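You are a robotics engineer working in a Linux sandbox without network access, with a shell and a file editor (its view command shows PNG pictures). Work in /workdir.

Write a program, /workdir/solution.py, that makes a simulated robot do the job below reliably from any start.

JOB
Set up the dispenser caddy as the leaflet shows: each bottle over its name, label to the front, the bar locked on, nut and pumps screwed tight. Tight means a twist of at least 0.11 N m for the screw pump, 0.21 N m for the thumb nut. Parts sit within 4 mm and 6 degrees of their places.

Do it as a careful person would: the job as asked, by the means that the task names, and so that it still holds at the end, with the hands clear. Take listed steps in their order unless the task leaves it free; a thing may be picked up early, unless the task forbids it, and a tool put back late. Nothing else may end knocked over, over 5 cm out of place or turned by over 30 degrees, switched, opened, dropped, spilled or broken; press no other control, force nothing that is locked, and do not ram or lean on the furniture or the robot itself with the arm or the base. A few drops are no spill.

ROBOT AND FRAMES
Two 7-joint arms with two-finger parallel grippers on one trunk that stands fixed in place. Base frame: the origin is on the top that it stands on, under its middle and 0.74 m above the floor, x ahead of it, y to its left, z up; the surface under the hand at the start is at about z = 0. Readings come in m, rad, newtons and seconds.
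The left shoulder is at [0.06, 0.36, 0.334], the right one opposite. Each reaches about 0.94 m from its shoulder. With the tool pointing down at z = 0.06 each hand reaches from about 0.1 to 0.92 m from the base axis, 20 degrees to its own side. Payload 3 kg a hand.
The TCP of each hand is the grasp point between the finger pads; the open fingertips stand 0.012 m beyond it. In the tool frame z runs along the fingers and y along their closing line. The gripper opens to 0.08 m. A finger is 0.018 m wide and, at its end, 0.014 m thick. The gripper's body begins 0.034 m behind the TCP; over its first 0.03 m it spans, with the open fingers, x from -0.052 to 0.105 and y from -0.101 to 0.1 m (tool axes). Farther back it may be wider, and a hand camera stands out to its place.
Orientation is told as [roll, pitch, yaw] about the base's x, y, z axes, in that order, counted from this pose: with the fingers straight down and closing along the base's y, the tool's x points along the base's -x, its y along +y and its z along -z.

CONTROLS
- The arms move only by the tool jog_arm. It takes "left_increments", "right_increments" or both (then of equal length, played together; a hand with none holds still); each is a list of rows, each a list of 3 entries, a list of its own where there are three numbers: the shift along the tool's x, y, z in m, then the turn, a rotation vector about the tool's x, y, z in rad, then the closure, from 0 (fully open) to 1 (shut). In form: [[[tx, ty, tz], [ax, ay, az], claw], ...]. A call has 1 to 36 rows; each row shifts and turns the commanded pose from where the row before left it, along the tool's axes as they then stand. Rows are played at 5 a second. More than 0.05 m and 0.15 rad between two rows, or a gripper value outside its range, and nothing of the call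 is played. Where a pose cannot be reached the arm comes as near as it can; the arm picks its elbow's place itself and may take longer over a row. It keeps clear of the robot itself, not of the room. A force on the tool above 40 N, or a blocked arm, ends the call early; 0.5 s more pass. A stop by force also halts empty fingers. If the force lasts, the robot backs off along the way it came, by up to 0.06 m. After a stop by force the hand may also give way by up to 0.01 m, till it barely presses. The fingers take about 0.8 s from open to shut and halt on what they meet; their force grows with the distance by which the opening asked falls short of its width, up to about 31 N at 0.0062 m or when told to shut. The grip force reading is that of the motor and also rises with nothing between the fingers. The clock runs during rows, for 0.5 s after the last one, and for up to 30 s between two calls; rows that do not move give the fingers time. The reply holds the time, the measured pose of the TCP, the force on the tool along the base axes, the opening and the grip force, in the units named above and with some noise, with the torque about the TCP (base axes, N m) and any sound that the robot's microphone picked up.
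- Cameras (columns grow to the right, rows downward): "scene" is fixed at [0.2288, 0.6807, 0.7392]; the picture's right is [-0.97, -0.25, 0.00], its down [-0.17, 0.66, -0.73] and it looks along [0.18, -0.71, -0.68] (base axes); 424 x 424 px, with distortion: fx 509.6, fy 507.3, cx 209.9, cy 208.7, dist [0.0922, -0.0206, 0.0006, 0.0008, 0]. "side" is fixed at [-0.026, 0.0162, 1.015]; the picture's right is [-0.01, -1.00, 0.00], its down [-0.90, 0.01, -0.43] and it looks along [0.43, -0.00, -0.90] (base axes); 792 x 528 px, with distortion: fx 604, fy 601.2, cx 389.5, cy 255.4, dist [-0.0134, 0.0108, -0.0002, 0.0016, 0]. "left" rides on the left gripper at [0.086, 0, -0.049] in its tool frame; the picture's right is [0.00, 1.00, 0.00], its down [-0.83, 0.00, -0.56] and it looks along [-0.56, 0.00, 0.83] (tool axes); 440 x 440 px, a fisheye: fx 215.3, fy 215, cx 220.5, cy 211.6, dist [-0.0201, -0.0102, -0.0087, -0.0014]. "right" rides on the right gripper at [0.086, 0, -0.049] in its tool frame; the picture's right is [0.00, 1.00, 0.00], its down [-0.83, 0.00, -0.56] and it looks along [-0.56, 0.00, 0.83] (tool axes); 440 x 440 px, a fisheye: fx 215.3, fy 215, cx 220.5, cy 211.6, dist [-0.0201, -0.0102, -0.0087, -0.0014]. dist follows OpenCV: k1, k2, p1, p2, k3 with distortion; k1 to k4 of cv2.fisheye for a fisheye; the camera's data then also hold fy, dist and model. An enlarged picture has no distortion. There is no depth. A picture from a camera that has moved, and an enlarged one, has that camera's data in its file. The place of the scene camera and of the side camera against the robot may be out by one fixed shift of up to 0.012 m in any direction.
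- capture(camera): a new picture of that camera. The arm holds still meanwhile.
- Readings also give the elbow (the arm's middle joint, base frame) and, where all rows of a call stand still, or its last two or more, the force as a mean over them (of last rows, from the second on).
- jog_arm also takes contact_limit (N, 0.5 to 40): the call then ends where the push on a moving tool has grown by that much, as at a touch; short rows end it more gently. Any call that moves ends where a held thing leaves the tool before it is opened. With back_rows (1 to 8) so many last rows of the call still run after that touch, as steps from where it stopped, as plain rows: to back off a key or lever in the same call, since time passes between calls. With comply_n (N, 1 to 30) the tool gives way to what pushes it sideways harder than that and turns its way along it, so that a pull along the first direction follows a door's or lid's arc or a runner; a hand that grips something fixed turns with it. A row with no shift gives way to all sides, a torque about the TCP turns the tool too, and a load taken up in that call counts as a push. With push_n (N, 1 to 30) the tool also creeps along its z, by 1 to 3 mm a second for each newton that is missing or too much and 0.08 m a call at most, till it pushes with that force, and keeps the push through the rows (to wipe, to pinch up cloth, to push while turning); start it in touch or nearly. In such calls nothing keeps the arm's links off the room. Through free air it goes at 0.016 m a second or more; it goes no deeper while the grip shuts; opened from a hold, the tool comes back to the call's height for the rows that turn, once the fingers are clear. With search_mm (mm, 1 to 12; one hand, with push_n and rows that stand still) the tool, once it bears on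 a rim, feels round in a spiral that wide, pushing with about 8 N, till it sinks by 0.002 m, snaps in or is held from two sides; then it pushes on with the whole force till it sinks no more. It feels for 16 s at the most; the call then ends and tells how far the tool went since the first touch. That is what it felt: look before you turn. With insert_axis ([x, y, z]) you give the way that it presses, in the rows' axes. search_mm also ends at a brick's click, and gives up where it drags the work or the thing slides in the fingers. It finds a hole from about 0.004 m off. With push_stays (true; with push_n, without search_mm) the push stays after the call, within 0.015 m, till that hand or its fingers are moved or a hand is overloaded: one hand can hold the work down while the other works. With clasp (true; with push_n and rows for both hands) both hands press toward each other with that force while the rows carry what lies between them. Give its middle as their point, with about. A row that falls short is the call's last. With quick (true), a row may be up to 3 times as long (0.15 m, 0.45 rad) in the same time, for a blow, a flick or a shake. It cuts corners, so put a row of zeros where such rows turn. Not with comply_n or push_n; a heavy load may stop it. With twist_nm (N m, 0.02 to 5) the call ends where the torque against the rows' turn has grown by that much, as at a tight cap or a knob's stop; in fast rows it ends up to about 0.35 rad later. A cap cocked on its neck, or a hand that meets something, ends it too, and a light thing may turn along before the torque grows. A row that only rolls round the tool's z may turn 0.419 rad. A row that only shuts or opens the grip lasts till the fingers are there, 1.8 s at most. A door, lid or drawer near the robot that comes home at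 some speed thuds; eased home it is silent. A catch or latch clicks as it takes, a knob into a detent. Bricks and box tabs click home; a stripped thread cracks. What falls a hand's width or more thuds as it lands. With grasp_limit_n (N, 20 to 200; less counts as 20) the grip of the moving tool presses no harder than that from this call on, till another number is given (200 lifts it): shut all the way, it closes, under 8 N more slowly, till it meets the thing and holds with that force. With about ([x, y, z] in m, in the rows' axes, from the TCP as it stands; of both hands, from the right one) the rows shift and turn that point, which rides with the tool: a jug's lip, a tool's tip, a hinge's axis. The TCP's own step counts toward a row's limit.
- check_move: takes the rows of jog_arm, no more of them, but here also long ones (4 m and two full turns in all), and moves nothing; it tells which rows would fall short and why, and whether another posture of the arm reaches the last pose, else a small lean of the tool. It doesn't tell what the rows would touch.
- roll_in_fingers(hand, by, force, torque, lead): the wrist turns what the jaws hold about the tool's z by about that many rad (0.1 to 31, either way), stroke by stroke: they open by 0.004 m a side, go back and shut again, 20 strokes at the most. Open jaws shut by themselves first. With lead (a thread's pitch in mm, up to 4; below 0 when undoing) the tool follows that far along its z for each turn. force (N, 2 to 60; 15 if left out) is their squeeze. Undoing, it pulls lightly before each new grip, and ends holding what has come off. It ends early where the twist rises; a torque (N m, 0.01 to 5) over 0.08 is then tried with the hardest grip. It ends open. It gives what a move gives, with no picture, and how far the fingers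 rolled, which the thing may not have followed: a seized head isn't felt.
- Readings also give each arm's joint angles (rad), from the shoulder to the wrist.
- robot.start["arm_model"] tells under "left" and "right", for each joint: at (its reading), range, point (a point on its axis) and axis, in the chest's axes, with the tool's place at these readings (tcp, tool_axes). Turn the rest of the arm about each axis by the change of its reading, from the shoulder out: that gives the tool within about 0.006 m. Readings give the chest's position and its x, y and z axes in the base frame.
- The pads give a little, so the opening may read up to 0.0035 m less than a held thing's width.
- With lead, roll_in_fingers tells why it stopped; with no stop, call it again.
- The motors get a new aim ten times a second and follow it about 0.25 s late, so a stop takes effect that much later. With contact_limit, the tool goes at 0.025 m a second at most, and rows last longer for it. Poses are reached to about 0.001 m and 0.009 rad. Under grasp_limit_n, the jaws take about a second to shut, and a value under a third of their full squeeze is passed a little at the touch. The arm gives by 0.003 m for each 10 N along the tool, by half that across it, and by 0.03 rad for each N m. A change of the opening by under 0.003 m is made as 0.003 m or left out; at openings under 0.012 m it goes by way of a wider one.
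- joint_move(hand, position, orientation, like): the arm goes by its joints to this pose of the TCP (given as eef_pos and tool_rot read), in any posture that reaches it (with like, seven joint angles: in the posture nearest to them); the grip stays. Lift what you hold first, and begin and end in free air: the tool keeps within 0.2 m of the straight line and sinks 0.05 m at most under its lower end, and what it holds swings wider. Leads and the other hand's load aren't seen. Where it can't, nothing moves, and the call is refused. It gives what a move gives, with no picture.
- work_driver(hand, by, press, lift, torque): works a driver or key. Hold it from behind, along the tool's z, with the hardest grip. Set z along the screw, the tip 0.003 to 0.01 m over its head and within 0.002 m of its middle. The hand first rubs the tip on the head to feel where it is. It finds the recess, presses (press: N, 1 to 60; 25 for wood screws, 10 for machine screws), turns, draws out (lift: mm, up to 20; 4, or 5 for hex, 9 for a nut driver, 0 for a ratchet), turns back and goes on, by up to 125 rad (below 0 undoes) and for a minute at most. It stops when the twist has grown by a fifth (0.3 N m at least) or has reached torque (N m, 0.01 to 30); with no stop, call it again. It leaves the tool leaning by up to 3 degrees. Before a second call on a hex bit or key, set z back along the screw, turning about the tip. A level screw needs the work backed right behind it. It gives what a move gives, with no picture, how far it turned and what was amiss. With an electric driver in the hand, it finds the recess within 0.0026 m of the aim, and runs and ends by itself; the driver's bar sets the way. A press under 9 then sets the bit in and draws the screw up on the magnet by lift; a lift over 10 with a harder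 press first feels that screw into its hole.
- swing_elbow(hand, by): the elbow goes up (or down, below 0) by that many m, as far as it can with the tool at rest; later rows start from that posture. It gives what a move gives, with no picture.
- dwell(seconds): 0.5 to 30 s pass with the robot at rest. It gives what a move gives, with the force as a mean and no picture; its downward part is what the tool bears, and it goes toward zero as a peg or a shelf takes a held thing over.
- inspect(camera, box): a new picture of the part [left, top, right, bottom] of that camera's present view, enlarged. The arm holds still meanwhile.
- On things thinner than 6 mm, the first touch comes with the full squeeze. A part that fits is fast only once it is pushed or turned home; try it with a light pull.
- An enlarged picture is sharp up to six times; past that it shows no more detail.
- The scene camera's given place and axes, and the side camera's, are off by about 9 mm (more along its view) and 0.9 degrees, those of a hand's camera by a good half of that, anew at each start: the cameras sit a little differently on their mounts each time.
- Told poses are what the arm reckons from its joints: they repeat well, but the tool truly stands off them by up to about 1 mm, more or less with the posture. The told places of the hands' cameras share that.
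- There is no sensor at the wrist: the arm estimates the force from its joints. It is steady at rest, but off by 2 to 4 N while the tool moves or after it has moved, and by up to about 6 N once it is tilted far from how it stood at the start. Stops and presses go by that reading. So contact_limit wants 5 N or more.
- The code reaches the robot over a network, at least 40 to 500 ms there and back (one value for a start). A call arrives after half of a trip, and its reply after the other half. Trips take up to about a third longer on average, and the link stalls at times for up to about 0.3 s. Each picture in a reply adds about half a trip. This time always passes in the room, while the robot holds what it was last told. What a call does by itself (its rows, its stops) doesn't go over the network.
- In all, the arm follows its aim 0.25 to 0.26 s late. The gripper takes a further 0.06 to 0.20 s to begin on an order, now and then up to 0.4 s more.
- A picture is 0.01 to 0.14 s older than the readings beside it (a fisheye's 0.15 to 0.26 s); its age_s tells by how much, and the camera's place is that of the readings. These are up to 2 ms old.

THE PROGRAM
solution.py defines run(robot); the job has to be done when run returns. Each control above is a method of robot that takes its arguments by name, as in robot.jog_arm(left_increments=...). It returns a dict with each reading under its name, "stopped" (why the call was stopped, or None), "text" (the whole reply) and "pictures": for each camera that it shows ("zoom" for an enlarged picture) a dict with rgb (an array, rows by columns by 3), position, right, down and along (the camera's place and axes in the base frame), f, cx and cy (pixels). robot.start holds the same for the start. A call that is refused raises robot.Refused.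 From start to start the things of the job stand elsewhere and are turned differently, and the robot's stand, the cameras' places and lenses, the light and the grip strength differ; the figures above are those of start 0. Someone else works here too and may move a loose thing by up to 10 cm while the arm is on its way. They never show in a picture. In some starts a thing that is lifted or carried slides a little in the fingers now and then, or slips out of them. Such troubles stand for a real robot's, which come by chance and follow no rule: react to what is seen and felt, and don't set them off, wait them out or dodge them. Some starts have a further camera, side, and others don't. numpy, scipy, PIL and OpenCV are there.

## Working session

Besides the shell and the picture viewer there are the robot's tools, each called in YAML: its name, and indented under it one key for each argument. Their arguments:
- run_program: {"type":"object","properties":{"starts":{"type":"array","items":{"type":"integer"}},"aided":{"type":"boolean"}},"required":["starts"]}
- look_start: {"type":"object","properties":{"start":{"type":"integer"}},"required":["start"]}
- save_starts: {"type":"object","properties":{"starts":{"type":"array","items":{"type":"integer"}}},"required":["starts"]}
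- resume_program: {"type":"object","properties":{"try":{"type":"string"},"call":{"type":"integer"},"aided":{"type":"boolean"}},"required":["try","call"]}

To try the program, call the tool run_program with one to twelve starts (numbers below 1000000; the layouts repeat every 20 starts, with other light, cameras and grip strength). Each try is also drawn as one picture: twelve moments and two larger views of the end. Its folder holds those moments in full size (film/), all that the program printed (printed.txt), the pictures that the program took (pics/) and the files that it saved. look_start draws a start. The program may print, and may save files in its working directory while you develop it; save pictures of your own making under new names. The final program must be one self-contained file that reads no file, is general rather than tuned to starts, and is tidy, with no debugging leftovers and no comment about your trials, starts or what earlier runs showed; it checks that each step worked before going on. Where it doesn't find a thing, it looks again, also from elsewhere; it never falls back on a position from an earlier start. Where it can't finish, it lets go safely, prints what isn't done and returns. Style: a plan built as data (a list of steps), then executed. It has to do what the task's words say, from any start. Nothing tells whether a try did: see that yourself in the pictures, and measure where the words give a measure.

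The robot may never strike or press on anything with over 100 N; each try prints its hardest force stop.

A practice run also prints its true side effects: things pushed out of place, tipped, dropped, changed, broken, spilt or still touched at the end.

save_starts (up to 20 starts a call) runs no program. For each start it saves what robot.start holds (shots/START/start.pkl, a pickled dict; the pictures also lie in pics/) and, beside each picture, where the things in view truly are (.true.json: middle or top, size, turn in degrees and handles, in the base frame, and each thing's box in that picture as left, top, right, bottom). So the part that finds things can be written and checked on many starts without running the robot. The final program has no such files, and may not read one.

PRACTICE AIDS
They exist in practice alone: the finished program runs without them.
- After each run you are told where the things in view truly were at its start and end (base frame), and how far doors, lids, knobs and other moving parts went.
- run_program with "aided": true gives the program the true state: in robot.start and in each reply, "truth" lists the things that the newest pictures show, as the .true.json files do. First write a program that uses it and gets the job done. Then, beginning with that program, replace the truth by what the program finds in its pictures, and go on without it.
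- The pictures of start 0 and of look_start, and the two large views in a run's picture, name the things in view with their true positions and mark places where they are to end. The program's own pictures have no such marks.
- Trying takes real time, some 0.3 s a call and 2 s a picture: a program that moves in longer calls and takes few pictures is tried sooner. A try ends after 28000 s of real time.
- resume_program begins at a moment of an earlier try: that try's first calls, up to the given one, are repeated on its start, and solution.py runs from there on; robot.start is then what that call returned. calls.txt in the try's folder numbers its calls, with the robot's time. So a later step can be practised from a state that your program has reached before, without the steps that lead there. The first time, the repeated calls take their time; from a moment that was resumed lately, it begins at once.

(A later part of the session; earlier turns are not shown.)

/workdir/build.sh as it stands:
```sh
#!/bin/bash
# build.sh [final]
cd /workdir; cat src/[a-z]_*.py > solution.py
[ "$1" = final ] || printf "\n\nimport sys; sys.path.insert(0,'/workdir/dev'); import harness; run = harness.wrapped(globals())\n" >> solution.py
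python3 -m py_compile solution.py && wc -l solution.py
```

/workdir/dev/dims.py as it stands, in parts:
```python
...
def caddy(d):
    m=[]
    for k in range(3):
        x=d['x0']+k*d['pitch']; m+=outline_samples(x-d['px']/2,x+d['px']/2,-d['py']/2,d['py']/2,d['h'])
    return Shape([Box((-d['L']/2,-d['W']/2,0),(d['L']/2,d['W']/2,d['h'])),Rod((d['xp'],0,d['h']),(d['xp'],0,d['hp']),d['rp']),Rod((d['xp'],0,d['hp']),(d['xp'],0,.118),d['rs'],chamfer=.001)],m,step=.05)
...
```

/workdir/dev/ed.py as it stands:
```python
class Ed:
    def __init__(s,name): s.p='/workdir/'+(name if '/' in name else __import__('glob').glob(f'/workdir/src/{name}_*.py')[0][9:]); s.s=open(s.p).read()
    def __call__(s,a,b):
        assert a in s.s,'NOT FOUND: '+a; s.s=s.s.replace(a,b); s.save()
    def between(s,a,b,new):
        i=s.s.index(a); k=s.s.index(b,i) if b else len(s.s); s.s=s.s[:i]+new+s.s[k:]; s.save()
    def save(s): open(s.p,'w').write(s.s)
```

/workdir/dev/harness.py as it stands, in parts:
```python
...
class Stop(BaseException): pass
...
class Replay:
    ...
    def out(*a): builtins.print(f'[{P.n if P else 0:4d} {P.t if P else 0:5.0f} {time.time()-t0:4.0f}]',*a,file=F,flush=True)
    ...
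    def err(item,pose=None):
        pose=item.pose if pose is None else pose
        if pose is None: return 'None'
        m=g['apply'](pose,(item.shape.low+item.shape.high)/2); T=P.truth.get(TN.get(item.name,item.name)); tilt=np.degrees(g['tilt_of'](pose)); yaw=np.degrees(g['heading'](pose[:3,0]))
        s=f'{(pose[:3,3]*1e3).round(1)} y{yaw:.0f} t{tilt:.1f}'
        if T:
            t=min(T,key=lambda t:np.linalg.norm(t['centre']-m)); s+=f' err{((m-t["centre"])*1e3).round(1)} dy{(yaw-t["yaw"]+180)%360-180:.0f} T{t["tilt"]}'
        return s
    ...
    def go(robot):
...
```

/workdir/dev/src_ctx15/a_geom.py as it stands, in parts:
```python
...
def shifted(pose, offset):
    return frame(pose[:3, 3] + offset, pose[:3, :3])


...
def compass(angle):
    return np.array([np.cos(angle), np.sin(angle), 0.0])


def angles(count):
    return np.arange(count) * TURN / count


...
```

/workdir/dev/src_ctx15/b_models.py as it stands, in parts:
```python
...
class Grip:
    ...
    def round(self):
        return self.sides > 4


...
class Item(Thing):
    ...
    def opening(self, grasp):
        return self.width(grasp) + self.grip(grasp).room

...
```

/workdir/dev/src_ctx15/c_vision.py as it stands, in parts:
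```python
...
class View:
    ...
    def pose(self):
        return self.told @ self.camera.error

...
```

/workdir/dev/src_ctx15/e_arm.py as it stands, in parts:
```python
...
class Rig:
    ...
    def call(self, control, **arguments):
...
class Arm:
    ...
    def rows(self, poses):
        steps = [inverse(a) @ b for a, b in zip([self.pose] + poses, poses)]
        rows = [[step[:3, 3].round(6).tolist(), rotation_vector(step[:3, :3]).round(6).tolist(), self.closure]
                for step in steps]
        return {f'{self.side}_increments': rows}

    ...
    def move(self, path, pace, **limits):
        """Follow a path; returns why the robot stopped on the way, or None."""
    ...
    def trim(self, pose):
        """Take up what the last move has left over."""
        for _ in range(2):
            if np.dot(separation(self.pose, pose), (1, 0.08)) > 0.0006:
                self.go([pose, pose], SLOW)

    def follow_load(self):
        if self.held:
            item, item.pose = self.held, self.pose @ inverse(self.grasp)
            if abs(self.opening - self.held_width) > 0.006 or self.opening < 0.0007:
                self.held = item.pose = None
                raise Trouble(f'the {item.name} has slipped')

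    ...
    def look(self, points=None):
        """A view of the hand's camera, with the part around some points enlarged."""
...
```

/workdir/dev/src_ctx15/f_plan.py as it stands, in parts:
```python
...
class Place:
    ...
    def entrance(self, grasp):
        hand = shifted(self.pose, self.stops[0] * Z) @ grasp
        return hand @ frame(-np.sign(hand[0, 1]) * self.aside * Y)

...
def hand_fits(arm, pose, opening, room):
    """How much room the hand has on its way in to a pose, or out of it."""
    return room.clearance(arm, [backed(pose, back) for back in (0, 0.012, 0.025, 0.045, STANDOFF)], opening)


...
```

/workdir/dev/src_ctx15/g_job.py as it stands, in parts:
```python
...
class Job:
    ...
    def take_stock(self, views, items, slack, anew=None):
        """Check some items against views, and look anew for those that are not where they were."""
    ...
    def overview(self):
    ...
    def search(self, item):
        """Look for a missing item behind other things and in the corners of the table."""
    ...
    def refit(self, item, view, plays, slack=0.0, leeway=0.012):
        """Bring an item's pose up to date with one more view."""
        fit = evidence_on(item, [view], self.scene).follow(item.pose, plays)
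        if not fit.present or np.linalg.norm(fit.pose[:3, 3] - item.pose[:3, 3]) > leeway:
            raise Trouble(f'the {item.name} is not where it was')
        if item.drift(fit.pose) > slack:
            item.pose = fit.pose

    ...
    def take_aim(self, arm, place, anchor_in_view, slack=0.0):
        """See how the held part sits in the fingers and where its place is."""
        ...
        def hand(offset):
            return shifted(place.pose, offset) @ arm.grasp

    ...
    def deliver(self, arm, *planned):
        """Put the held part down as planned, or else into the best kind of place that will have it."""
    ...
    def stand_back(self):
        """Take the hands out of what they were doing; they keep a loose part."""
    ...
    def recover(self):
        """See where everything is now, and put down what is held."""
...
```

```bash
cd /workdir/dev && cat > /tmp/e1.py <<'EOF'
from ed import Ed
g=Ed('g'); e=Ed('e'); f=Ed('f')
g("NUDGES = np.array([radius * compass(angle) for radius, count in ((0, 1), (1, 6), (1.9, 10)) for angle in angles(count)])",
  "NUDGES = [0 * Z] + [0.003 * compass(angle) for angle in angles(6)]")
g("TUBE + 0.008), 0.04, 0.003)","TUBE + 0.008), 0.04)")
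f("    mesh: float = 0.0018        # how far apart the tries are where the part does not go in at once\n","")
g('''        """See how the held part sits in the fingers and where its place is."""''',
  '''        """See how the held part sits in the fingers and where its place is; returns whether the part is made out."""''')
g('''        self.refit(part, view, plays, slack, 0.04)
        if part in self.pumps and place''','''        try:
            self.refit(part, view, plays, slack, 0.04)
        except Trouble:
            return False
        if part in self.pumps and place''')
g('''            self.refit(place.anchor, view, [0.3 * RESTING, RESTING], slack)
''','''            self.refit(place.anchor, view, [0.3 * RESTING, RESTING], slack)
        return True
''')
g.between('''        for stage, height in enumerate(place.stops[1:]''','''    def deliver(''','''        def excess():
            return part.pose[2, 3] - place.pose[2, 3]

        for stage, height in enumerate(place.stops[1:] + place.stops[-1:] if place.aimed else ()):
            if (not self.take_aim(arm, place, stage == 0 or not place.aside)
                    or hand_fits(arm, hand(0 * Z), part.opening(arm.grasp), room) < SNUG / 2):
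                return False
            level = hand(excess() * Z)
            if arm.move([level, level, hand(height * Z)], SLOW, contact_limit=10):
                return False
        for nudge in NUDGES[:None if place.anchor else 1]:
            above, home = hand(nudge + place.stops[-1] * Z), hand(nudge - 0.003 * Z)
            arm.go([above], SLOW)
            arm.trim(above)
            arm.move([home], GENTLE, contact_limit=7)
            for effort in (partial(arm.move, [home], GENTLE, contact_limit=10), arm.feel_in):
                if place.anchor and place.slack <= excess() < RIM:
                    effort()
            if excess() < place.slack:
                return True
            arm.go([shifted(arm.pose, (above[2, 3] - arm.pose[2, 3]) * Z)], SLOW)
            if not self.take_aim(arm, place, not place.aside, 0.002):
                break
        return False

''')
g("SLIDES = [","RIM = 0.025     # up to what height above its seat a part rests on the rim of a hole or on the stud\nSLIDES = [")
e('''    def turn(self, sweep''','''    def feel_in(self):
        """Press the held part down and feel round until it sinks."""
        self.rig.call('jog_arm', **self.rows([self.pose] * 2), push_n=10, search_mm=4,
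                      insert_axis=(-self.pose[2, :3]).tolist())
        self.follow_load()

    def turn(self, sweep''')
g('''        self.fitted = {}    # the parts that are in their places for good, with their poses on the caddy
''','''        self.fitted = {}    # the parts that are in their places for good, with their poses on the caddy
        self.loads = []     # what the hands held at the last trouble
''')
g.between('''    def recover(self):''','''        if self.caddy.pose is None:
            self.search(self.caddy)''','''    def recover(self):
        """See where everything is now, and put down what is held; at first without carrying it round the table."""
        self.stand_back()
        self.pumps = self.pumps[1:] + self.pumps[:1]
        former, self.loads = self.loads, [arm.held for arm in self.arms]
        views = [arm.look() for arm in self.arms] if any(self.loads) and self.loads != former else self.overview()
        self.take_stock(views, [item for item in self.items if item not in self.loads], 0.004)
''')
EOF
PYTHONPATH=. python3 /tmp/e1.py && cd .. && ./build.sh && for s in 120 111 127 124; do echo == $s; ls runs/051_start$s/state_* | sed 's/.*state_//;s/.pkl//' | sort -n | tr '\n' ' '; echo; grep -E "PICK|SET|##" runs/051_start$s/log.txt | cut -c1-90 | head -24; done
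```

```text
2300 solution.py
== 120
102 145 157 214 226 272 282 325 372 383 515 821 833 881 983 997 1044 1095 1202 1217 1257 1305 1408 
[  91   136  570] ## done: find the things on the table
[ 105   179  612] PICK shampoo bottle left spot[ 0.  0. 85.] z[ 0.  0. -1.] x[0. 1. 0.] ou
[ 130   222  666] SET shampoo bottle True z -0.0 on caddy
[ 145   241  682] ## done: stand the shampoo over its name, label to the front
[ 162   264  701] PICK conditioner bottle right spot[ 0.   4.8 93.2] z[-0.   -0.5  -0.87] 
[ 197   320  772] SET conditioner bottle True z 0.3 on caddy
[ 214   343  793] ## done: stand the conditioner over its name, label to the front
[ 229   358  816] PICK body wash bottle left spot[ 0.  0. 85.] z[ 0.  0. -1.] x[-1.  0.  0
[ 256   405  878] SET body wash bottle True z 0.0 on caddy
[ 272   424  894] ## done: stand the body wash over its name, label to the front
[ 285   436  912] PICK bar left spot[ 6.  0. 15.] z[ 0.  0. -1.] x[ 0. -1.  0.] out [ 0.  
[ 309   481  949] SET bar True z -0.4 on ('table', array([0.48, 0.4 , 0.  ]), np.float64(1
[ 328   501  973] PICK bar left spot[ 6.   0.  13.5] z[ 0.  0. -1.] x[-1.  0.  0.] out [-0
[ 356   552 1024] SET bar True z -0.5 on caddy
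[ 372   573 1046] ## done: lay the bar over the necks and the stud
[ 386   584 1084] PICK nut left spot[ 0.6  0.3 16.9] z[-0.22 -0.13 -0.97] x[ 0.84  0.48 -0
[ 500   734 1327] SET nut True z 1.2 on caddy
[ 821  1246 1908] ## done: screw the nut tight
[ 839  1274 1937] PICK pump right spot[ 0.   0.  18.5] z[ 0.  0. -1.] x[-0. -1.  0.] out [
[ 866  1316 1982] SET pump True z 0.4 on caddy
[ 983  1491 2173] ## done: screw a pump tight on the shampoo
[1005  1544 2234] PICK pump right spot[  2.8   4.  -51.3] z[-0.55 -0.79  0.26] x[0.15 0.21
[1029  1583 2271] SET pump True z -3.6 on ('table', array([ 0.34, -0.48,  0.02]), np.float
[1047  1603 2302] PICK pump right spot[ 5.4  4.  16.7] z[-0.56 -0.43 -0.71] x[ 0.56  0.43 
== 111
163 208 220 268 347 358 406 416 460 506 516 560 908 920 963 1063 1076 1124 1228 1243 1290 1393 
[  56    92  282] ## trouble: the views of the right camera do not agree
[ 146   254  720] ## done: find the things on the table
[ 166   304  756] PICK shampoo bottle left spot[ 0.  0. 85.] z[-0.   -0.5  -0.87] x[-0.   
[ 192   348  807] SET shampoo bottle True z 0.1 on caddy
[ 208   368  833] ## done: stand the shampoo over its name, label to the front
[ 225   394  855] PICK conditioner bottle left spot[ 0.  0. 85.] z[-0.   -0.71 -0.71] x[ 0
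[ 252   437  903] SET conditioner bottle True z -0.3 on ('table', array([0.45, 0.52, 0.  ]
[ 271   459  926] PICK conditioner bottle left spot[ 0.  0. 85.] z[ 0.  0. -1.] x[-1.  0. 
[ 331   546 1044] SET conditioner bottle True z -0.2 on caddy
[ 347   568 1064] ## done: stand the conditioner over its name, label to the front
[ 364   591 1086] PICK body wash bottle left spot[ 0.   4.7 93.2] z[-0.   -0.5  -0.87] x[-
[ 391   635 1154] SET body wash bottle True z 1.2 on caddy
[ 406   656 1177] ## done: stand the body wash over its name, label to the front
[ 419   666 1198] PICK bar left spot[ 6.  0. 15.] z[ 0.  0. -1.] x[ 0. -1.  0.] out [ 0.  
[ 445   719 1250] SET bar True z -0.4 on ('table', array([0.45, 0.52, 0.  ]), np.float64(1
[ 463   740 1274] PICK bar left spot[ 6.   0.  13.5] z[ 0.  0. -1.] x[-1.  0.  0.] out [-0
[ 491   791 1328] SET bar True z -0.5 on caddy
[ 506   812 1352] ## done: lay the bar over the necks and the stud
[ 519   826 1381] PICK nut left spot[ 0.   0.6 16.9] z[-0.   -0.26 -0.97] x[ 0.    0.97 -0
[ 545   871 1430] SET nut True z 0.8 on caddy
[ 908  1458 2066] ## done: screw the nut tight
[ 923  1471 2087] PICK pump left spot[-0.6  1.1 20.8] z[ 0.13 -0.22 -0.97] x[-0.48  0.84 -
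[ 948  1520 2137] SET pump True z 0.2 on caddy
[1063  1707 2349] ## done: screw a pump tight on the shampoo
== 127
106 150 161 208 218 263 273 
[  93   158  626] ## done: find the things on the table
[ 109   204  655] PICK shampoo bottle left spot[ 0.  0. 85.] z[-0.   -0.71 -0.71] x[-0.   
[ 135   247  698] SET shampoo bottle True z 0.9 on caddy
[ 150   268  718] ## done: stand the shampoo over its name, label to the front
[ 167   292  740] PICK conditioner bottle right spot[ 0.   2.5 94.2] z[-0.   -0.26 -0.97] 
[ 193   334  792] SET conditioner bottle True z 1.0 on caddy
[ 208   355  812] ## done: stand the conditioner over its name, label to the front
[ 221   367  833] PICK body wash bottle right spot[ 0.  0. 85.] z[ 0.  0. -1.] x[ 1. -0.  
[ 248   411  880] SET body wash bottle True z -0.5 on caddy
[ 263   430  896] ## done: stand the body wash over its name, label to the front
[ 277   451  914] PICK bar left spot[ 3.5  0.  13.2] z[ 0.26  0.   -0.97] x[-0.97  0.   -0
[ 309   500  968] ## trouble: the bar is not where it was
[ 320   517  988] ## trouble: the bar has slipped
[ 363   595 1098] ## trouble: the bar or the caddy is not where it was
[ 476   804 1390] ## trouble: the bar or the caddy is not where it was
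[ 519   892 1483] ## trouble: the bar or the caddy is not where it was
[ 608  1062 1685] ## trouble: the bar or the caddy is not where it was
[ 661  1168 1812] ## trouble: the bar or the caddy is not where it was
[ 663  1186 1821] ## NOT DONE: lay the bar over the necks and the stud
[ 663  1186 1821] ## NOT DONE: screw the nut tight
[ 663  1186 1821] ## NOT DONE: screw a pump tight on the shampoo
[ 663  1186 1821] ## NOT DONE: screw a pump tight on the conditioner
[ 663  1186 1821] ## NOT DONE: screw a pump tight on the body wash
[ 663  1186 1821] ## NOT DONE: check the finished caddy
== 124
105 146 198 209 258 269 318 328 408 418 465 843 855 899 1003 1016 1058 1161 1178 1215 1255 1303 1407 
[  91   148  609] ## done: find the things on the table
[ 108   195  644] PICK shampoo bottle left spot[ 0.  0. 85.] z[ 0.71  0.   -0.71] x[-0.71 
[ 131   234  680] SET shampoo bottle True z 0.2 on ('table', array([0.29, 0.6 , 0.  ]), np
[ 149   253  698] PICK shampoo bottle left spot[ 0.  0. 85.] z[-0.   -0.26 -0.97] x[-0.   
[ 177   298  756] SET shampoo bottle True z -0.0 on caddy
[ 198   323  785] ## done: stand the shampoo over its name, label to the front
[ 214   345  811] PICK conditioner bottle right spot[ 0.   2.5 94.2] z[-0.   -0.26 -0.97] 
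[ 243   392  866] SET conditioner bottle True z -0.1 on caddy
[ 258   408  880] ## done: stand the conditioner over its name, label to the front
[ 274   429  900] PICK body wash bottle left spot[ 1.3  0.  89.8] z[-0.26  0.   -0.97] x[-
[ 302   470  948] SET body wash bottle True z 0.5 on caddy
[ 318   490  967] ## done: stand the body wash over its name, label to the front
[ 333   511  986] PICK bar right spot[ 8.5 -0.  13.2] z[-0.26  0.   -0.97] x[ 0.97 -0.   -
[ 392   596 1098] SET bar True z -0.2 on caddy
[ 408   614 1119] ## done: lay the bar over the necks and the stud
[ 421   625 1161] PICK nut right spot[ 0.6  0.3 16.9] z[-0.22 -0.13 -0.97] x[-0.84 -0.48  
[ 449   680 1212] SET nut True z 1.6 on caddy
[ 843  1305 1991] ## done: screw the nut tight
[ 858  1321 2019] PICK pump right spot[ 0.6  1.1 20.8] z[-0.13 -0.22 -0.97] x[ 0.48  0.84 
[ 884  1373 2069] SET pump True z -0.0 on caddy
[1003  1555 2262] ## done: screw a pump tight on the shampoo
[1019  1572 2301] PICK pump right spot[ 0.6  1.1 20.8] z[-0.13 -0.22 -0.97] x[ 0.48  0.84 
[1043  1625 2352] SET pump True z -0.4 on caddy
[1161  1801 2564] ## done: screw a pump tight on the conditioner
```

```bash
cd /workdir; echo "051_start120 383 1" > dev/resume.txt; cat dev/t16.py; cat src/d_find.py
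```

```text
"""t16.py RUN STATE item[:lost] call,call ... : find an item anew on recorded views, from a recorded state"""
import sys; sys.path.insert(0,'/workdir/dev')
import bench,t6
from bench import *
run='/workdir/runs/'+sys.argv[1]; groups=[list(map(int,a.split(','))) for a in sys.argv[4:]]; name,*lost=sys.argv[3].split(':')
V,M=views_of(run,min(map(min,groups))-6,max(map(max,groups))+2); S=pickle.load(open(f'{run}/state_{sys.argv[2]}.pkl','rb'))
for s,(e,t) in zip(('left','right'),S['cams']): M[s].error,M[s].table=e,t
g=vars(t6); P=harness.instrument(g,harness.Replay(run+'/calls.pkl',0),False,None)
if os.environ.get('DBG'): g['hook'](g,'best_of',lambda r,item,poses,*a:[print('      cand',len(poses),f's{f.support:.2f} m{f.match:.2f} o{f.outline:.2f} sc{f.score*1e4:.1f}',g['err'](item,f.pose)) for f in r])
for grp in groups:
    j=g['Job'](P); j.rest.pose=S['rest']; j.scene.left,j.scene.right,j.scene.back=S['table']
    for i,p in zip(j.all,S['poses']): i.pose=p
    for i,o in S['fitted']: j.fit_in(j.all[i],o)
    views=[max((v for v in V if v.i<=c),key=lambda v:v.i) for c in grp]
    for v in views:
        if v.truth: P.note('x',{},dict(truth=v.truth,pictures={'a':1}))
    it=j.all[int(name)] if name.isdigit() else j.bottles.get(name) or getattr(j,name)
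    if lost: it.pose=None
    j.take_stock(views,[it],.001,it); print('  ->',g['err'](it))
    if os.environ.get('PIC'): cv2.imwrite('v/a.png',grid([cv2.resize(draw(w,[t for t in j.items if t.pose is not None and t is not j.leaflet],sc=1),(440,440),interpolation=cv2.INTER_AREA) for v in views for w in (v,v.detail or v)],4))
# ---------------------------------------------------------- finding things


def freedom(shift, turn, axes=np.eye(3)):
    """How far a thing may be off along and about some axes; a single number counts for all three."""
    return np.kron(np.eye(2), axes) * np.r_[np.ones(3) * shift, np.ones(3) * turn]


RESTING = freedom((0.005, 0.005, 0), (0, 0, 0.15))
LOOSE = freedom(0.005, 0.15)
SEATED = freedom((0.0007, 0.0007, 0), (0, 0, 0.02))
THREADED = freedom((0.0007, 0.0007, 0.003), (0, 0, 0.2))


@dataclass
class Scene:
    """The things that there are, and where the table ends; walls stand at its right and back."""
    members: list
    left: float = 0.85
    right: float = -0.85
    back: float = 0.78

    @property
    def things(self):
        return [thing for thing in self.members if thing.pose is not None]

    def without(self, *things):
        return replace(self, members=[thing for thing in self.members if thing not in things])

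    def on_table(self, points, margin=0.0):
        x, y = points[..., 0], points[..., 1]
        return (x > margin - 0.04) & (x < self.back - margin) & (y > self.right + margin) & (y < self.left - margin)

    def touches(self, shape, pose):
        """The share of a shape's surface that is in or at other things."""
        points = apply(pose, shape.skin)
        distances = [thing.shape.distance(apply(inverse(thing.pose), points)) for thing in self.things]
        return np.mean(np.min(distances, 0) < 0.004)

    def find_sides(self, views):
        xs, ys = np.arange(0.2, 0.45, 0.004), np.arange(-0.85, 0.85, 0.004)
        grid = np.stack(np.meshgrid(xs, ys, 0, indexing='ij'), -1)[:, :, 0]
        votes = np.zeros(grid.shape[:2])
        for view in views:
            seen = view.sees(grid.reshape(-1, 3), self.things).reshape(votes.shape)
            votes += seen * (sample(view.materials['table'], view.project(grid)) - 0.55)
        across = np.cumsum(votes.sum(0))
        self.right, self.left = ys[across.argmin()], ys[across.argmax()]


@dataclass
class Fit:
    pose: np.ndarray = None
    score: float = 0.0      # what the picture gains by the thing
    support: float = -1.0   # the same per area: from 1 down to -1, where its place is plainly empty
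    match: float = 0.0      # the share of its silhouette that has the right colour
    area: float = 0.0       # about how much of it the views show
    outline: float = 0.0    # the share of its outline that lies on edges
    information: np.ndarray = None

    @property
    def merit(self):
        return (max(self.score, 0) + 1e-4 * self.good) * (0.2 + self.outline)

    @property
    def fair(self):
        """Enough to believe in a thing wherever it turns up."""
        return self.support > 0.1 and self.match > 0.42 and self.outline > 0.33

    @property
    def present(self):
        """Enough to believe in a thing that was expected here."""
        return self.fair or self.outline > 0.38 and self.match * self.outline > 0.22

    @property
    def good(self):
        return self.support > -0.15 and self.match > 0.65 and self.outline > 0.52


class Evidence:
    """What some views say about a shape near a place."""

    def __init__(self, shape, centre, views, scene, reach=0.03):
        self.shape, self.centre, self.views, self.scene = shape, centre, views, scene
        size = 96 if shape.radius < 0.08 else 176
        self.windows = [Window(view, scene, shape.colours, centre, shape.radius + reach, size) for view in views]

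    def rate(self, pose):
        score, right, area = np.sum([window.tally(self.shape, pose) for window in self.windows], 0)
        return Fit(pose, score, score / (area + 5e-5), (right + 3e-5) / (area + 5e-5), area)

    def climb(self, pose, play, rounds=14):
        """Improve a silhouette by random steps that shrink; the columns of play span the first steps."""
        random, best = np.random.default_rng(0), self.rate(pose)
        for scale in np.geomspace(1, 0.1, rounds):
            for step in scale * random.normal(size=(16, 6)) * (random.random((16, 6)) < 0.6) @ play.T:
                trial = self.rate(nudged(best.pose, step, apply(best.pose, self.shape.middle)))
                best = trial if trial.score > best.score else best
        return best

    def sharpen(self, pose, play):
        """Fit the shape by its edges."""
        thing = Thing(self.shape, pose)
        outline, information = fit_edges(thing, self.views, self.scene, play)
        if self.shape.turned:
            thing.pose = frame(thing.pose[:3, 3], rotation(turn_onto(pose[:3, 2], thing.pose[:3, 2])) @ pose[:3, :3])
        return replace(self.rate(thing.pose), outline=outline, information=information)

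    def settle(self, pose, play):
        """Fit the shape, which is about at a pose: by its edges alone, and by its silhouette first."""
        fits = [self.sharpen(start, play) for start in (pose, self.climb(pose, play, 8).pose)]
        return max(fits, key=lambda fit: fit.outline + 0.15 * fit.support - 8 * separation(pose, fit.pose)[0])

    def slide(self, fit):
        """A long shape fits fairly well when it is off lengthwise: see whether it fits better elsewhere on its line."""
        if self.shape.radius < 0.08 or fit.outline > 0.75 or abs(fit.pose[2, 2]) < 0.99:
            return fit
        trials = [self.rate(fit.pose @ frame(side * x * X)) for x in np.arange(0.012, 0.11, 0.012) for side in (-1, 1)]
        other = self.settle(max(trials, key=lambda trial: trial.score).pose, RESTING)
        return other if other.outline > fit.outline + 0.06 and other.score > fit.score else fit

    def follow(self, pose, plays):
        """Fit the shape with the least of some ever wider plays that it needs."""
        def merit(fit):
            return fit.outline + 0.15 * fit.match - 8 * separation(pose, fit.pose)[0]

        best = self.sharpen(pose, plays[0])
        for play in plays[1:]:
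            if best.outline < 0.75:
                wider = self.settle(pose, play)
                best = wider if merit(wider) > merit(best) + 0.05 else best
        return self.slide(best) if plays[-1] is RESTING else best


def evidence_on(item, views, scene):
    return Evidence(item.shape, item.middle, views, scene.without(item))


def best_of(item, poses, views, scene, play):
    """The fits of the most promising of some poses of an item, and of its twins."""
    known, rated, near_by = [], [], 0.01 + 0.3 * item.shape.radius
    for pose in poses:
        middle = apply(pose, item.shape.middle)
        near = [evidence for evidence in known if np.linalg.norm(evidence.centre - middle) < near_by]
        if not near and len(known) < 6:
            known.append(Evidence(item.shape, middle, views, scene, near_by + 0.025))
            near = known[-1:]
        if near:
            rated.append((near[0].rate(pose), near[0]))
    if not rated:
        return []
    rated.sort(key=lambda pair: -pair[0].score)
    as_given = [evidence.sharpen(fit.pose, play) for fit, evidence in rated[:2]]
    for keep, rounds in ((12, 4), (3, 12)):
        rated = [(evidence.climb(fit.pose, play, rounds), evidence) for fit, evidence in rated[:keep]]
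        rated.sort(key=lambda pair: -pair[0].score)
    best, evidence = rated[0]
    twins = [best.pose @ twin for twin in item.twins]
    twins = [evidence.climb(pose, play, 4) for pose in twins if lowest(item.shape, pose) > -0.008]
    fits = [evidence.settle(fit.pose, play) for fit in [best] + sorted(twins, key=lambda fit: -fit.score)[:3]]
    if play is RESTING:
        fits.append(evidence.slide(max(fits, key=lambda fit: fit.merit)))
    return as_given + fits


def locate(item, hints, views, scene):
    """The best fit of an item: as hinted by poses and their play, resting anywhere, or else in any pose at all."""
    def searches():
        yield from hints
        yield seeds(item.shape, item.rests, views, scene), RESTING
        if item.grips:
            yield seeds(item.shape, [], views, scene), LOOSE

    best = Fit()
    for poses, play in searches():
        for fit in best_of(item, poses, views, scene, play):
            doubted = play is LOOSE and (fit.outline < best.outline + 0.05 or lowest(item.shape, fit.pose) < -0.002)
            if fit.merit > best.merit and not doubted and scene.touches(item.shape, fit.pose) < 0.85:
                best = fit
        if best.good:
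            break
    if item.grips and best.pose is not None:
        middle = apply(best.pose, item.shape.middle)
        for rest in item.rests if item.shape.turned and middle[2] < 0.03 else ():
            poses = [spin(yaw * Z) @ rest for yaw in angles(8)]
            poses = [shifted(pose, (middle - apply(pose, item.shape.middle)) * (1, 1, 0)) for pose in poses]
            best = max([best] + best_of(item, poses, views, scene, RESTING), key=lambda fit: fit.merit)
        free = Evidence(item.shape, middle, views, scene).settle(best.pose, LOOSE)
        if (free.outline > best.outline + 0.08 and lowest(item.shape, free.pose) > -0.002
                and np.dot(separation(free.pose, best.pose), (1, 0.03)) > 0.003
                and scene.touches(item.shape, free.pose)):
            return free
    return best


BLANK, LETTERED = 0.007, 0.016


def label_faces(bottle):
    """For each face of a bottle: a grid of points where a label would be, and the way that the face looks."""
    grid = np.stack(np.meshgrid(np.arange(*LABEL[0], 0.0004), -BOTTLE_HALF, np.arange(*LABEL[1], 0.0004)), -1)[0]
    return [(apply(bottle.pose @ turn, grid), -(bottle.pose @ turn)[:3, 1]) for turn in bottle.same]


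def lettering(face, view, scene):
    """How strongly a face shows level lines of print, or None where the view does not show it well."""
    grid, outward = face
    seen = view.detail.sees(grid[::4, ::4].reshape(-1, 3), scene.things)
    if seen.mean() < 0.97 or outward @ unit(view.eye - grid.mean((0, 1))) < 0.3:
        return None
    bands = np.log(sample(view.detail.rgb.mean(2), view.detail.project(grid)) + 20).mean(0)
    for _ in range(2):
        bands = bands - gaussian_filter1d(bands, 7)
    return np.abs(gaussian_filter1d(bands, 2)[6:-6]).mean()


def read_label(bottle, views, scene):
    """Turn a bottle's pose so that its front is the labelled face; returns whether that face is known."""
    patterns = []
    for face in label_faces(bottle):
        seen = [value for value in (lettering(face, view, scene) for view in views) if value is not None]
        patterns.append(max(seen, default=(BLANK + LETTERED) / 2))
    bottle.pose = bottle.pose @ bottle.same[np.argmax(patterns)]
    return sum(value > LETTERED for value in patterns) == 1 or sum(value > BLANK for value in patterns) == 1


def calibrate(camera, item, views, scene):
    """Correct a camera's mount until its views agree on where an item stands; returns how far they still differ."""
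    def unpack(values):
        return nudged(frame(), values[:6], 0 * Z), nudged(start, np.r_[values[6:8], 0, 0, 0, values[8]], start[:3, 3])

    def misfits(values):
        error, pose = unpack(values)
        return [step_between(pose, told @ error @ seen, apply(pose, item.shape.middle)) for told, seen, _ in sightings]

    def residuals(values):
        weighted = [weight @ misfit for (_, _, weight), misfit in zip(sightings, misfits(values))]
        return np.concatenate(weighted + [values[:6] / np.repeat((0.005, 0.01), 3)])

    for play in [RESTING] + [freedom(0.004, 0.02)] * 3 + [freedom(0.002, 0.015)] * 2:
        start, sightings = item.pose, []
        for view in views:
            fit = evidence_on(item, [view], scene).settle(start, play)
            doubt = np.linalg.inv(fit.information + np.eye(6)) + np.diag(np.repeat((0.0005, 0.003), 3) ** 2)
            if play is RESTING:
                doubt += np.diag(np.repeat((0.002, 0.03), 3) ** 2)
            sightings.append((view.told, inverse(view.pose) @ fit.pose, np.linalg.inv(np.linalg.cholesky(doubt))))
        values = least_squares(residuals, np.zeros(9), x_scale=0.01, loss='soft_l1').x
        camera.error, item.pose = unpack(values)
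    return max(np.linalg.norm(misfit[:3]) for misfit in misfits(values))
```

resume_program:
  try: "051_start120"
  call: 383
  aided: true

```text
start 120: the program ran to its end; ended at 1168 s after 371 calls; force stops 1, the hardest at 40 N; side effects: none; picture: runs/054_start120/film.png
truly, at the start (base frame, m): dispenser caddy middle [0.432, 0.071, 0.059], turned -83.0 degrees; shampoo bottle middle [0.422, 0.335, 0.056], turned 16.0 degrees; conditioner bottle middle [0.237, 0.285, 0.056], turned -98.0 degrees; body wash bottle middle [0.419, 0.258, 0.056], turned -114.0 degrees; locking bar middle [0.302, 0.086, 0.015], turned -88.0 degrees; screw pump middle [0.405, -0.15, 0.021], turned 19.0 degrees; screw pump middle [0.428, -0.246, 0.076], turned -84.0 degrees; screw pump middle [0.457, -0.35, 0.011], turned 69.0 degrees; thumb nut middle [0.253, -0.116, 0.011], turned -94.0 degrees; pump stand middle [0.437, -0.245, 0.047], turned -84.0 degrees; leaflet middle [0.617, 0.033, 0.133], turned -91.0 degrees
truly, at the end (base frame, m): dispenser caddy middle [0.431, 0.068, 0.059], turned -84.0 degrees; shampoo bottle middle [0.42, 0.164, 0.064], turned -84.0 degrees; conditioner bottle middle [0.429, 0.094, 0.064], turned -84.0 degrees; body wash bottle middle [0.436, 0.024, 0.064], turned -84.0 degrees; locking bar middle [0.432, 0.065, 0.101], turned -84.0 degrees; screw pump middle [0.405, -0.15, 0.021], turned 19.0 degrees; screw pump middle [0.428, -0.246, 0.076], turned -84.0 degrees; screw pump middle [0.457, -0.35, 0.011], turned 69.0 degrees; thumb nut middle [0.444, -0.043, 0.115], turned 19.0 degrees
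```

```bash
cd /workdir && head -40 runs/054_start120/log.txt | cut -c1-330; grep -n -i "stop" runs/054_start120/log.txt | grep -v "stops so far" | cut -c1-260 | head -20
```

```text
[   0   585    0] ## done: find the things on the table
[  16   605   22]  locate nut v2 s0.8 m0.87 o0.71 sc14 [ 252.7 -116.8    0. ] y55 t0.0 err[-0.3 -0.8 -0.5] dy149 T0
[  19   605   29] PICK nut right spot[ 0.6  0.  16.9] z[-0.26  0.   -0.97] x[-0.97  0.    0.26] out [ 0.  0. 30.]
[  25   620   36]  refit nut s0.8 m0.86 o0.63 d [-0.4 -0.1  0. ] [0. 0. 0.] [ 252.3 -116.9    0. ] y55 t0.0 err[-0.7 -0.9 -0.5] dy149 T0
[  36   636   57]  refit nut s0.9 m0.93 o0.69 d [-0.2 -0.7  0.8] [-0.   0.2  0. ] [445.5 -41.7 152.1] y-173 t0.3 err[ 0.5 -0.7  0.6] dy149 T0
[  36   636   57]  refit caddy s0.5 m0.71 o0.80 d [-0.1  0.2  0. ] [0.  0.  0.1] [432.4  70.4   0. ] y-83 t0.0 err[ 0.4 -0.6  1. ] dy0 T0
[  40   640   65]  refit nut s0.6 m0.95 o0.65 d [0.3 0.1 0.4] [ 0.  -0.1  0. ] [447.2 -40.5 127.7] y-173 t0.4 err[ 1.1 -0.4  1.2] dy149 T1
[  40   640   65]  refit caddy s0.4 m0.67 o0.84 d [-0.1  0.2  0. ] [0. 0. 0.] [432.3  70.7   0. ] y-83 t0.0 err[ 0.3 -0.3  1. ] dy0 T0
[  44   644   76]    > jog_arm r [0.4455, -0.0401, 0.1284] [-0.7, -0.1, -0.9] stopped in row 17 (right hand): CONTACT
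[  44   648   76] SET nut True z 1.9 on caddy
[  59   667   93]  locate nut v2 s0.2 m0.95 o0.62 sc4 [444.9 -40.6 110.6] y-83 t0.0 err[-1.1 -0.6 -0.9] dy-121 T0
[  61   667   94] TURN nut right 3.14 0.0
[  67   674   99]  refit caddy s0.4 m0.66 o0.81 d [ 0.3 -0.5  0. ] [ 0.  0. -0.] [432.1  70.2   0. ] y-83 t0.0 err[ 0.1 -0.8  1. ] dy-0 T0
[  67   674   99]  refit nut s0.3 m0.93 o0.63 d [-0.1  0.1  0.5] [0. 0. 0.] [445.3 -40.9 111.1] y-173 t0.0 err[-0.7 -0.9 -0.4] dy149 T0
[  79   698  131]  refit caddy s0.5 m0.68 o0.86 d [-0.7 -0.1  0. ] [0.  0.  0.1] [431.4  70.2   0. ] y-83 t0.0 err[-0.6 -0.8  1. ] dy-0 T0
[  79   698  131]  refit nut s-0.0 m0.93 o0.61 d [-0.2  0.2 -0. ] [0. 0. 0.] [444.8 -40.8 110.4] y7 t0.0 err[-1.2 -0.8 -1.1] dy148 T0
[  81   698  132] TURN nut right 3.14 3.14
[  88   707  138]  refit caddy s0.3 m0.62 o0.74 d [ 0.8 -0.2  0. ] [ 0.   0.  -0.3] [432.2  70.    0. ] y-83 t0.0 err[ 0.2 -1.   1. ] dy-0 T0
[  88   707  138]  refit nut s0.3 m0.95 o0.62 d [0.  0.1 0.4] [0. 0. 0.] [445.3 -41.1 110.8] y7 t0.0 err[-0.7 -1.1 -0.7] dy148 T0
[ 100   732  175]  refit caddy s0.5 m0.71 o0.85 d [-0.5  0.2  0. ] [0.  0.  0.2] [431.7  70.2   0. ] y-83 t0.0 err[-0.3 -0.8  1. ] dy-0 T0
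[ 100   732  175]  refit nut s-0.0 m0.92 o0.62 d [-0.1  0.1  0. ] [0. 0. 0.] [445.  -40.8 110. ] y-173 t0.0 err[-1.   0.2 -0.5] dy149 T0
[ 102   732  176] TURN nut right 3.14 6.28
[ 109   743  182]  refit caddy s0.4 m0.68 o0.81 d [ 0.2 -0.2  0. ] [ 0.   0.  -0.1] [431.9  70.    0. ] y-83 t0.0 err[-0.1 -1.   1. ] dy-0 T0
[ 109   743  182]  refit nut s0.3 m0.93 o0.64 d [-0.   0.1  0.1] [0. 0. 0.] [445.2 -41.1 110.2] y-173 t0.0 err[-0.8 -0.1 -0.3] dy149 T0
[ 121   767  219]  refit caddy s0.4 m0.66 o0.87 d [-0.5  0.   0. ] [0.  0.  0.1] [431.4  70.    0. ] y-83 t0.0 err[-0.6  0.   1. ] dy-0 T0
[ 121   767  219]  refit nut s-0.0 m0.94 o0.60 d [-0.1  0.1 -0.2] [0. 0. 0.] [444.8 -41.1 109.4] y7 t0.0 err[-1.2 -0.1 -1.1] dy149 T0
[ 123   767  220] TURN nut right 3.14 9.41
[ 130   777  226]  refit caddy s0.3 m0.63 o0.74 d [0.5 0.1 0. ] [ 0.   0.  -0.3] [431.9  70.1   0. ] y-83 t0.0 err[-0.1  0.1  1. ] dy-0 T0
[ 130   777  226]  refit nut s0.2 m0.95 o0.62 d [ 0.  -0.2  0. ] [0. 0. 0.] [444.9 -41.3 109.4] y7 t0.0 err[-1.1 -0.3 -1.1] dy149 T0
[ 142   802  264]  refit caddy s0.5 m0.72 o0.86 d [-0.5 -0.5  0. ] [0.  0.  0.1] [431.4  69.6   0. ] y-83 t0.0 err[ 0.4 -0.4  1. ] dy-0 T0
[ 142   802  264]  refit nut s-0.0 m0.93 o0.63 d [-0.1  0.2 -0.2] [0. 0. 0.] [444.4 -41.4 108.7] y-173 t0.0 err[-0.6 -0.4 -0.8] dy150 T0
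[ 144   802  264] TURN nut right 3.14 12.55
[ 151   814  272]  refit caddy s0.4 m0.67 o0.84 d [ 0.3 -0.1  0. ] [ 0.   0.  -0.1] [431.6  69.5   0. ] y-83 t0.0 err[ 0.6 -0.5  1. ] dy-0 T0
[ 151   814  272]  refit nut s0.3 m0.92 o0.62 d [0.1 0.1 0.1] [0. 0. 0.] [444.7 -41.6 108.8] y-173 t0.0 err[-0.3 -0.6 -0.7] dy150 T0
[ 163   838  315]  refit caddy s0.5 m0.67 o0.87 d [-0.5 -0.2  0. ] [0.  0.  0.1] [431.1  69.3   0. ] y-83 t0.0 err[ 0.1 -0.7  1. ] dy-0 T0
[ 163   838  315]  refit nut s-0.0 m0.93 o0.61 d [-0.2  0.2 -0.3] [0. 0. 0.] [444.1 -41.8 108. ] y8 t0.0 err[-0.9 -0.8 -0.5] dy151 T0
[ 165   838  316] TURN nut right 3.14 15.69
[ 171   847  322]  refit caddy s0.3 m0.63 o0.75 d [0.7 0.4 0. ] [ 0.   0.  -0.3] [431.9  69.7   0. ] y-84 t0.0 err[ 0.9 -0.3  1. ] dy-1 T0
[ 171   847  322]  refit nut s0.2 m0.95 o0.59 d [ 0.1 -0.2  0.1] [0. 0. 0.] [444.5 -41.7 108.1] y7 t0.0 err[-0.5 -0.7 -0.4] dy150 T0
[ 183   872  356]  refit caddy s0.5 m0.71 o0.86 d [-0.7 -0.3  0. ] [0.  0.  0.2] [431.2  69.4   0. ] y-83 t0.0 err[ 0.2 -0.6  1. ] dy-0 T0
9:[  44   644   76]    > jog_arm r [0.4455, -0.0401, 0.1284] [-0.7, -0.1, -0.9] stopped in row 17 (right hand): CONTACT
75:[ 322  1098  663]    > jog_arm r [0.4432, -0.0424, 0.119] [-0.3, 1.0, -2.0] stopped in row 10 (right hand): the torque grew by the amount asked; the commanded pose is now the measured one
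81:[ 342  1128  691]    > jog_arm r [0.4434, -0.0424, 0.1181] [-0.6, -0.4, -1.3] stopped in row 6 (right hand): the torque grew by the amount asked; the commanded pose is now the measured one
87:[ 360  1149  707]    > jog_arm r [0.443, -0.0429, 0.119] [-1.6, 0.7, -0.8] stopped in row 1 (right hand): the force on the tool passed its limit at 40 N (the readings are from after the stop); the commanded pose is now the measured one
88:[ 362  1151  716]    > jog_arm r [0.4421, -0.0422, 0.119] [0.9, 0.8, -0.2] stopped in row 7 (right hand): the torque grew by the amount asked; the commanded pose is now the measured one
```

```bash
cd /workdir && echo "051_start111 268 3" > dev/resume.txt; cat > dev/extra.py <<'EOF'
import harness
orig=Job.set_down; fi=Arm.feel_in
def feel(arm):
    p=arm.pose[:3,3].copy(); fi(arm); out('FEEL',((arm.pose[:3,3]-p)*1e3).round(1))
Arm.feel_in=feel
def sd(self,arm,place):
    part=arm.held
    if place not in part.goals or part.name.startswith('cond'): return orig(self,arm,place)
    base=place.offset
    offs={'nut':[(1.5,0),(0,1.5),(-1.5,0),(0,-1.5),(2,2)],'bar':[(1.5,1),(-2,-1)]}.get(part.name,[(2.5,0),(0,2.5),(-2.5,0),(0,-3),(2.5,2.5)])
    for off in offs:
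        place.offset=shifted(base,np.r_[off,0]*1e-3); out('TEST',off)
        r=orig(self,arm,place); arm.look(); out('RESULT',r,err(part),'| caddy',err(self.caddy))
        if arm.move([shifted(arm.pose,0.012*Z)],GENTLE,contact_limit=6):
            out('BLOCKED'); place.offset=base
            if part.name=='nut': raise harness.Stop()
            return True
        arm.go([shifted(arm.pose,(place.stops[0]-.012)*Z)],SLOW)
        arm.go([place.entrance(arm.grasp)],SLOW)
    place.offset=base
    if part.name=='nut': raise harness.Stop()
    return orig(self,arm,place)
Job.set_down=sd
EOF
```

```text
(no output)
```

resume_program:
  try: "051_start111"
  call: 268
  aided: true

```text
start 111: the program crashed; ended at 1074 s after 381 calls; force stops 0; side effects: pd nut is still touched; picture: runs/055_start111/film.png
truly, at the start (base frame, m): dispenser caddy middle [0.341, 0.027, 0.059], turned -114.0 degrees; shampoo bottle middle [0.313, 0.393, 0.056], turned -54.0 degrees; conditioner bottle middle [0.123, 0.192, 0.056], turned -107.0 degrees; body wash bottle middle [0.296, 0.247, 0.056], turned -119.0 degrees; locking bar middle [0.212, 0.047, 0.015], turned -94.0 degrees; screw pump middle [0.323, -0.165, 0.076], turned -84.0 degrees; screw pump middle [0.339, -0.228, 0.076], turned -76.0 degrees; screw pump middle [0.38, -0.366, 0.011], turned 53.0 degrees; thumb nut middle [0.169, -0.226, 0.011], turned -57.0 degrees; leaflet middle [0.583, 0.031, 0.133], turned -84.0 degrees; pump stand middle [0.348, -0.226, 0.047], turned -76.0 degrees
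truly, at the end (base frame, m): dispenser caddy middle [0.356, 0.105, 0.059], turned -115.0 degrees; shampoo bottle middle [0.397, 0.192, 0.064], turned -115.0 degrees; conditioner bottle middle [0.368, 0.128, 0.064], turned -115.0 degrees; body wash bottle middle [0.337, 0.064, 0.064], turned -116.0 degrees; locking bar middle [0.355, 0.102, 0.101], turned -115.0 degrees; screw pump middle [0.323, -0.165, 0.076], turned -84.0 degrees; screw pump middle [0.339, -0.228, 0.076], turned -76.0 degrees; screw pump middle [0.38, -0.366, 0.011], turned 53.0 degrees; thumb nut middle [0.308, 0.003, 0.122], turned -69.0 degrees; bar rest middle [0.211, 0.042, 0.006], turned -94.0 degrees; pump stand middle [0.348, -0.226, 0.047], turned -76.0 degrees; leaflet middle [0.583, 0.031, 0.133], turned -84.0 degrees
Traceback (most recent call last):
  File "/workdir/dev/harness.py", line 133, in go
    try: run(P)
         ~~~^^^
  File "solution.py", line 2294, in run
    undone += [step.task.format(*names) for names in step.names] if undone else carry_out(job, step)
                                                                                ~~~~~~~~~^^^^^^^^^^^
  File "solution.py", line 2280, in carry_out
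    step.action(job, *waiting[0])
    ~~~~~~~~~~~^^^^^^^^^^^^^^^^^^
  File "solution.py", line 2164, in screw_nut
    nut, sides, resisted = self.bring(lambda: self.nut), dict.fromkeys(angles(12), 0), 0
                           ~~~~~~~~~~^^^^^^^^^^^^^^^^^^
  File "solution.py", line 2082, in bring
    self.deliver(arm, place)
    ~~~~~~~~~~~~^^^^^^^^^^^^
  File "solution.py", line 2055, in deliver
    if self.set_down(arm, place):
       ~~~~~~~~~~~~~^^^^^^^^^^^^
  File "<string>", line 16, in sd
harness.Stop
```

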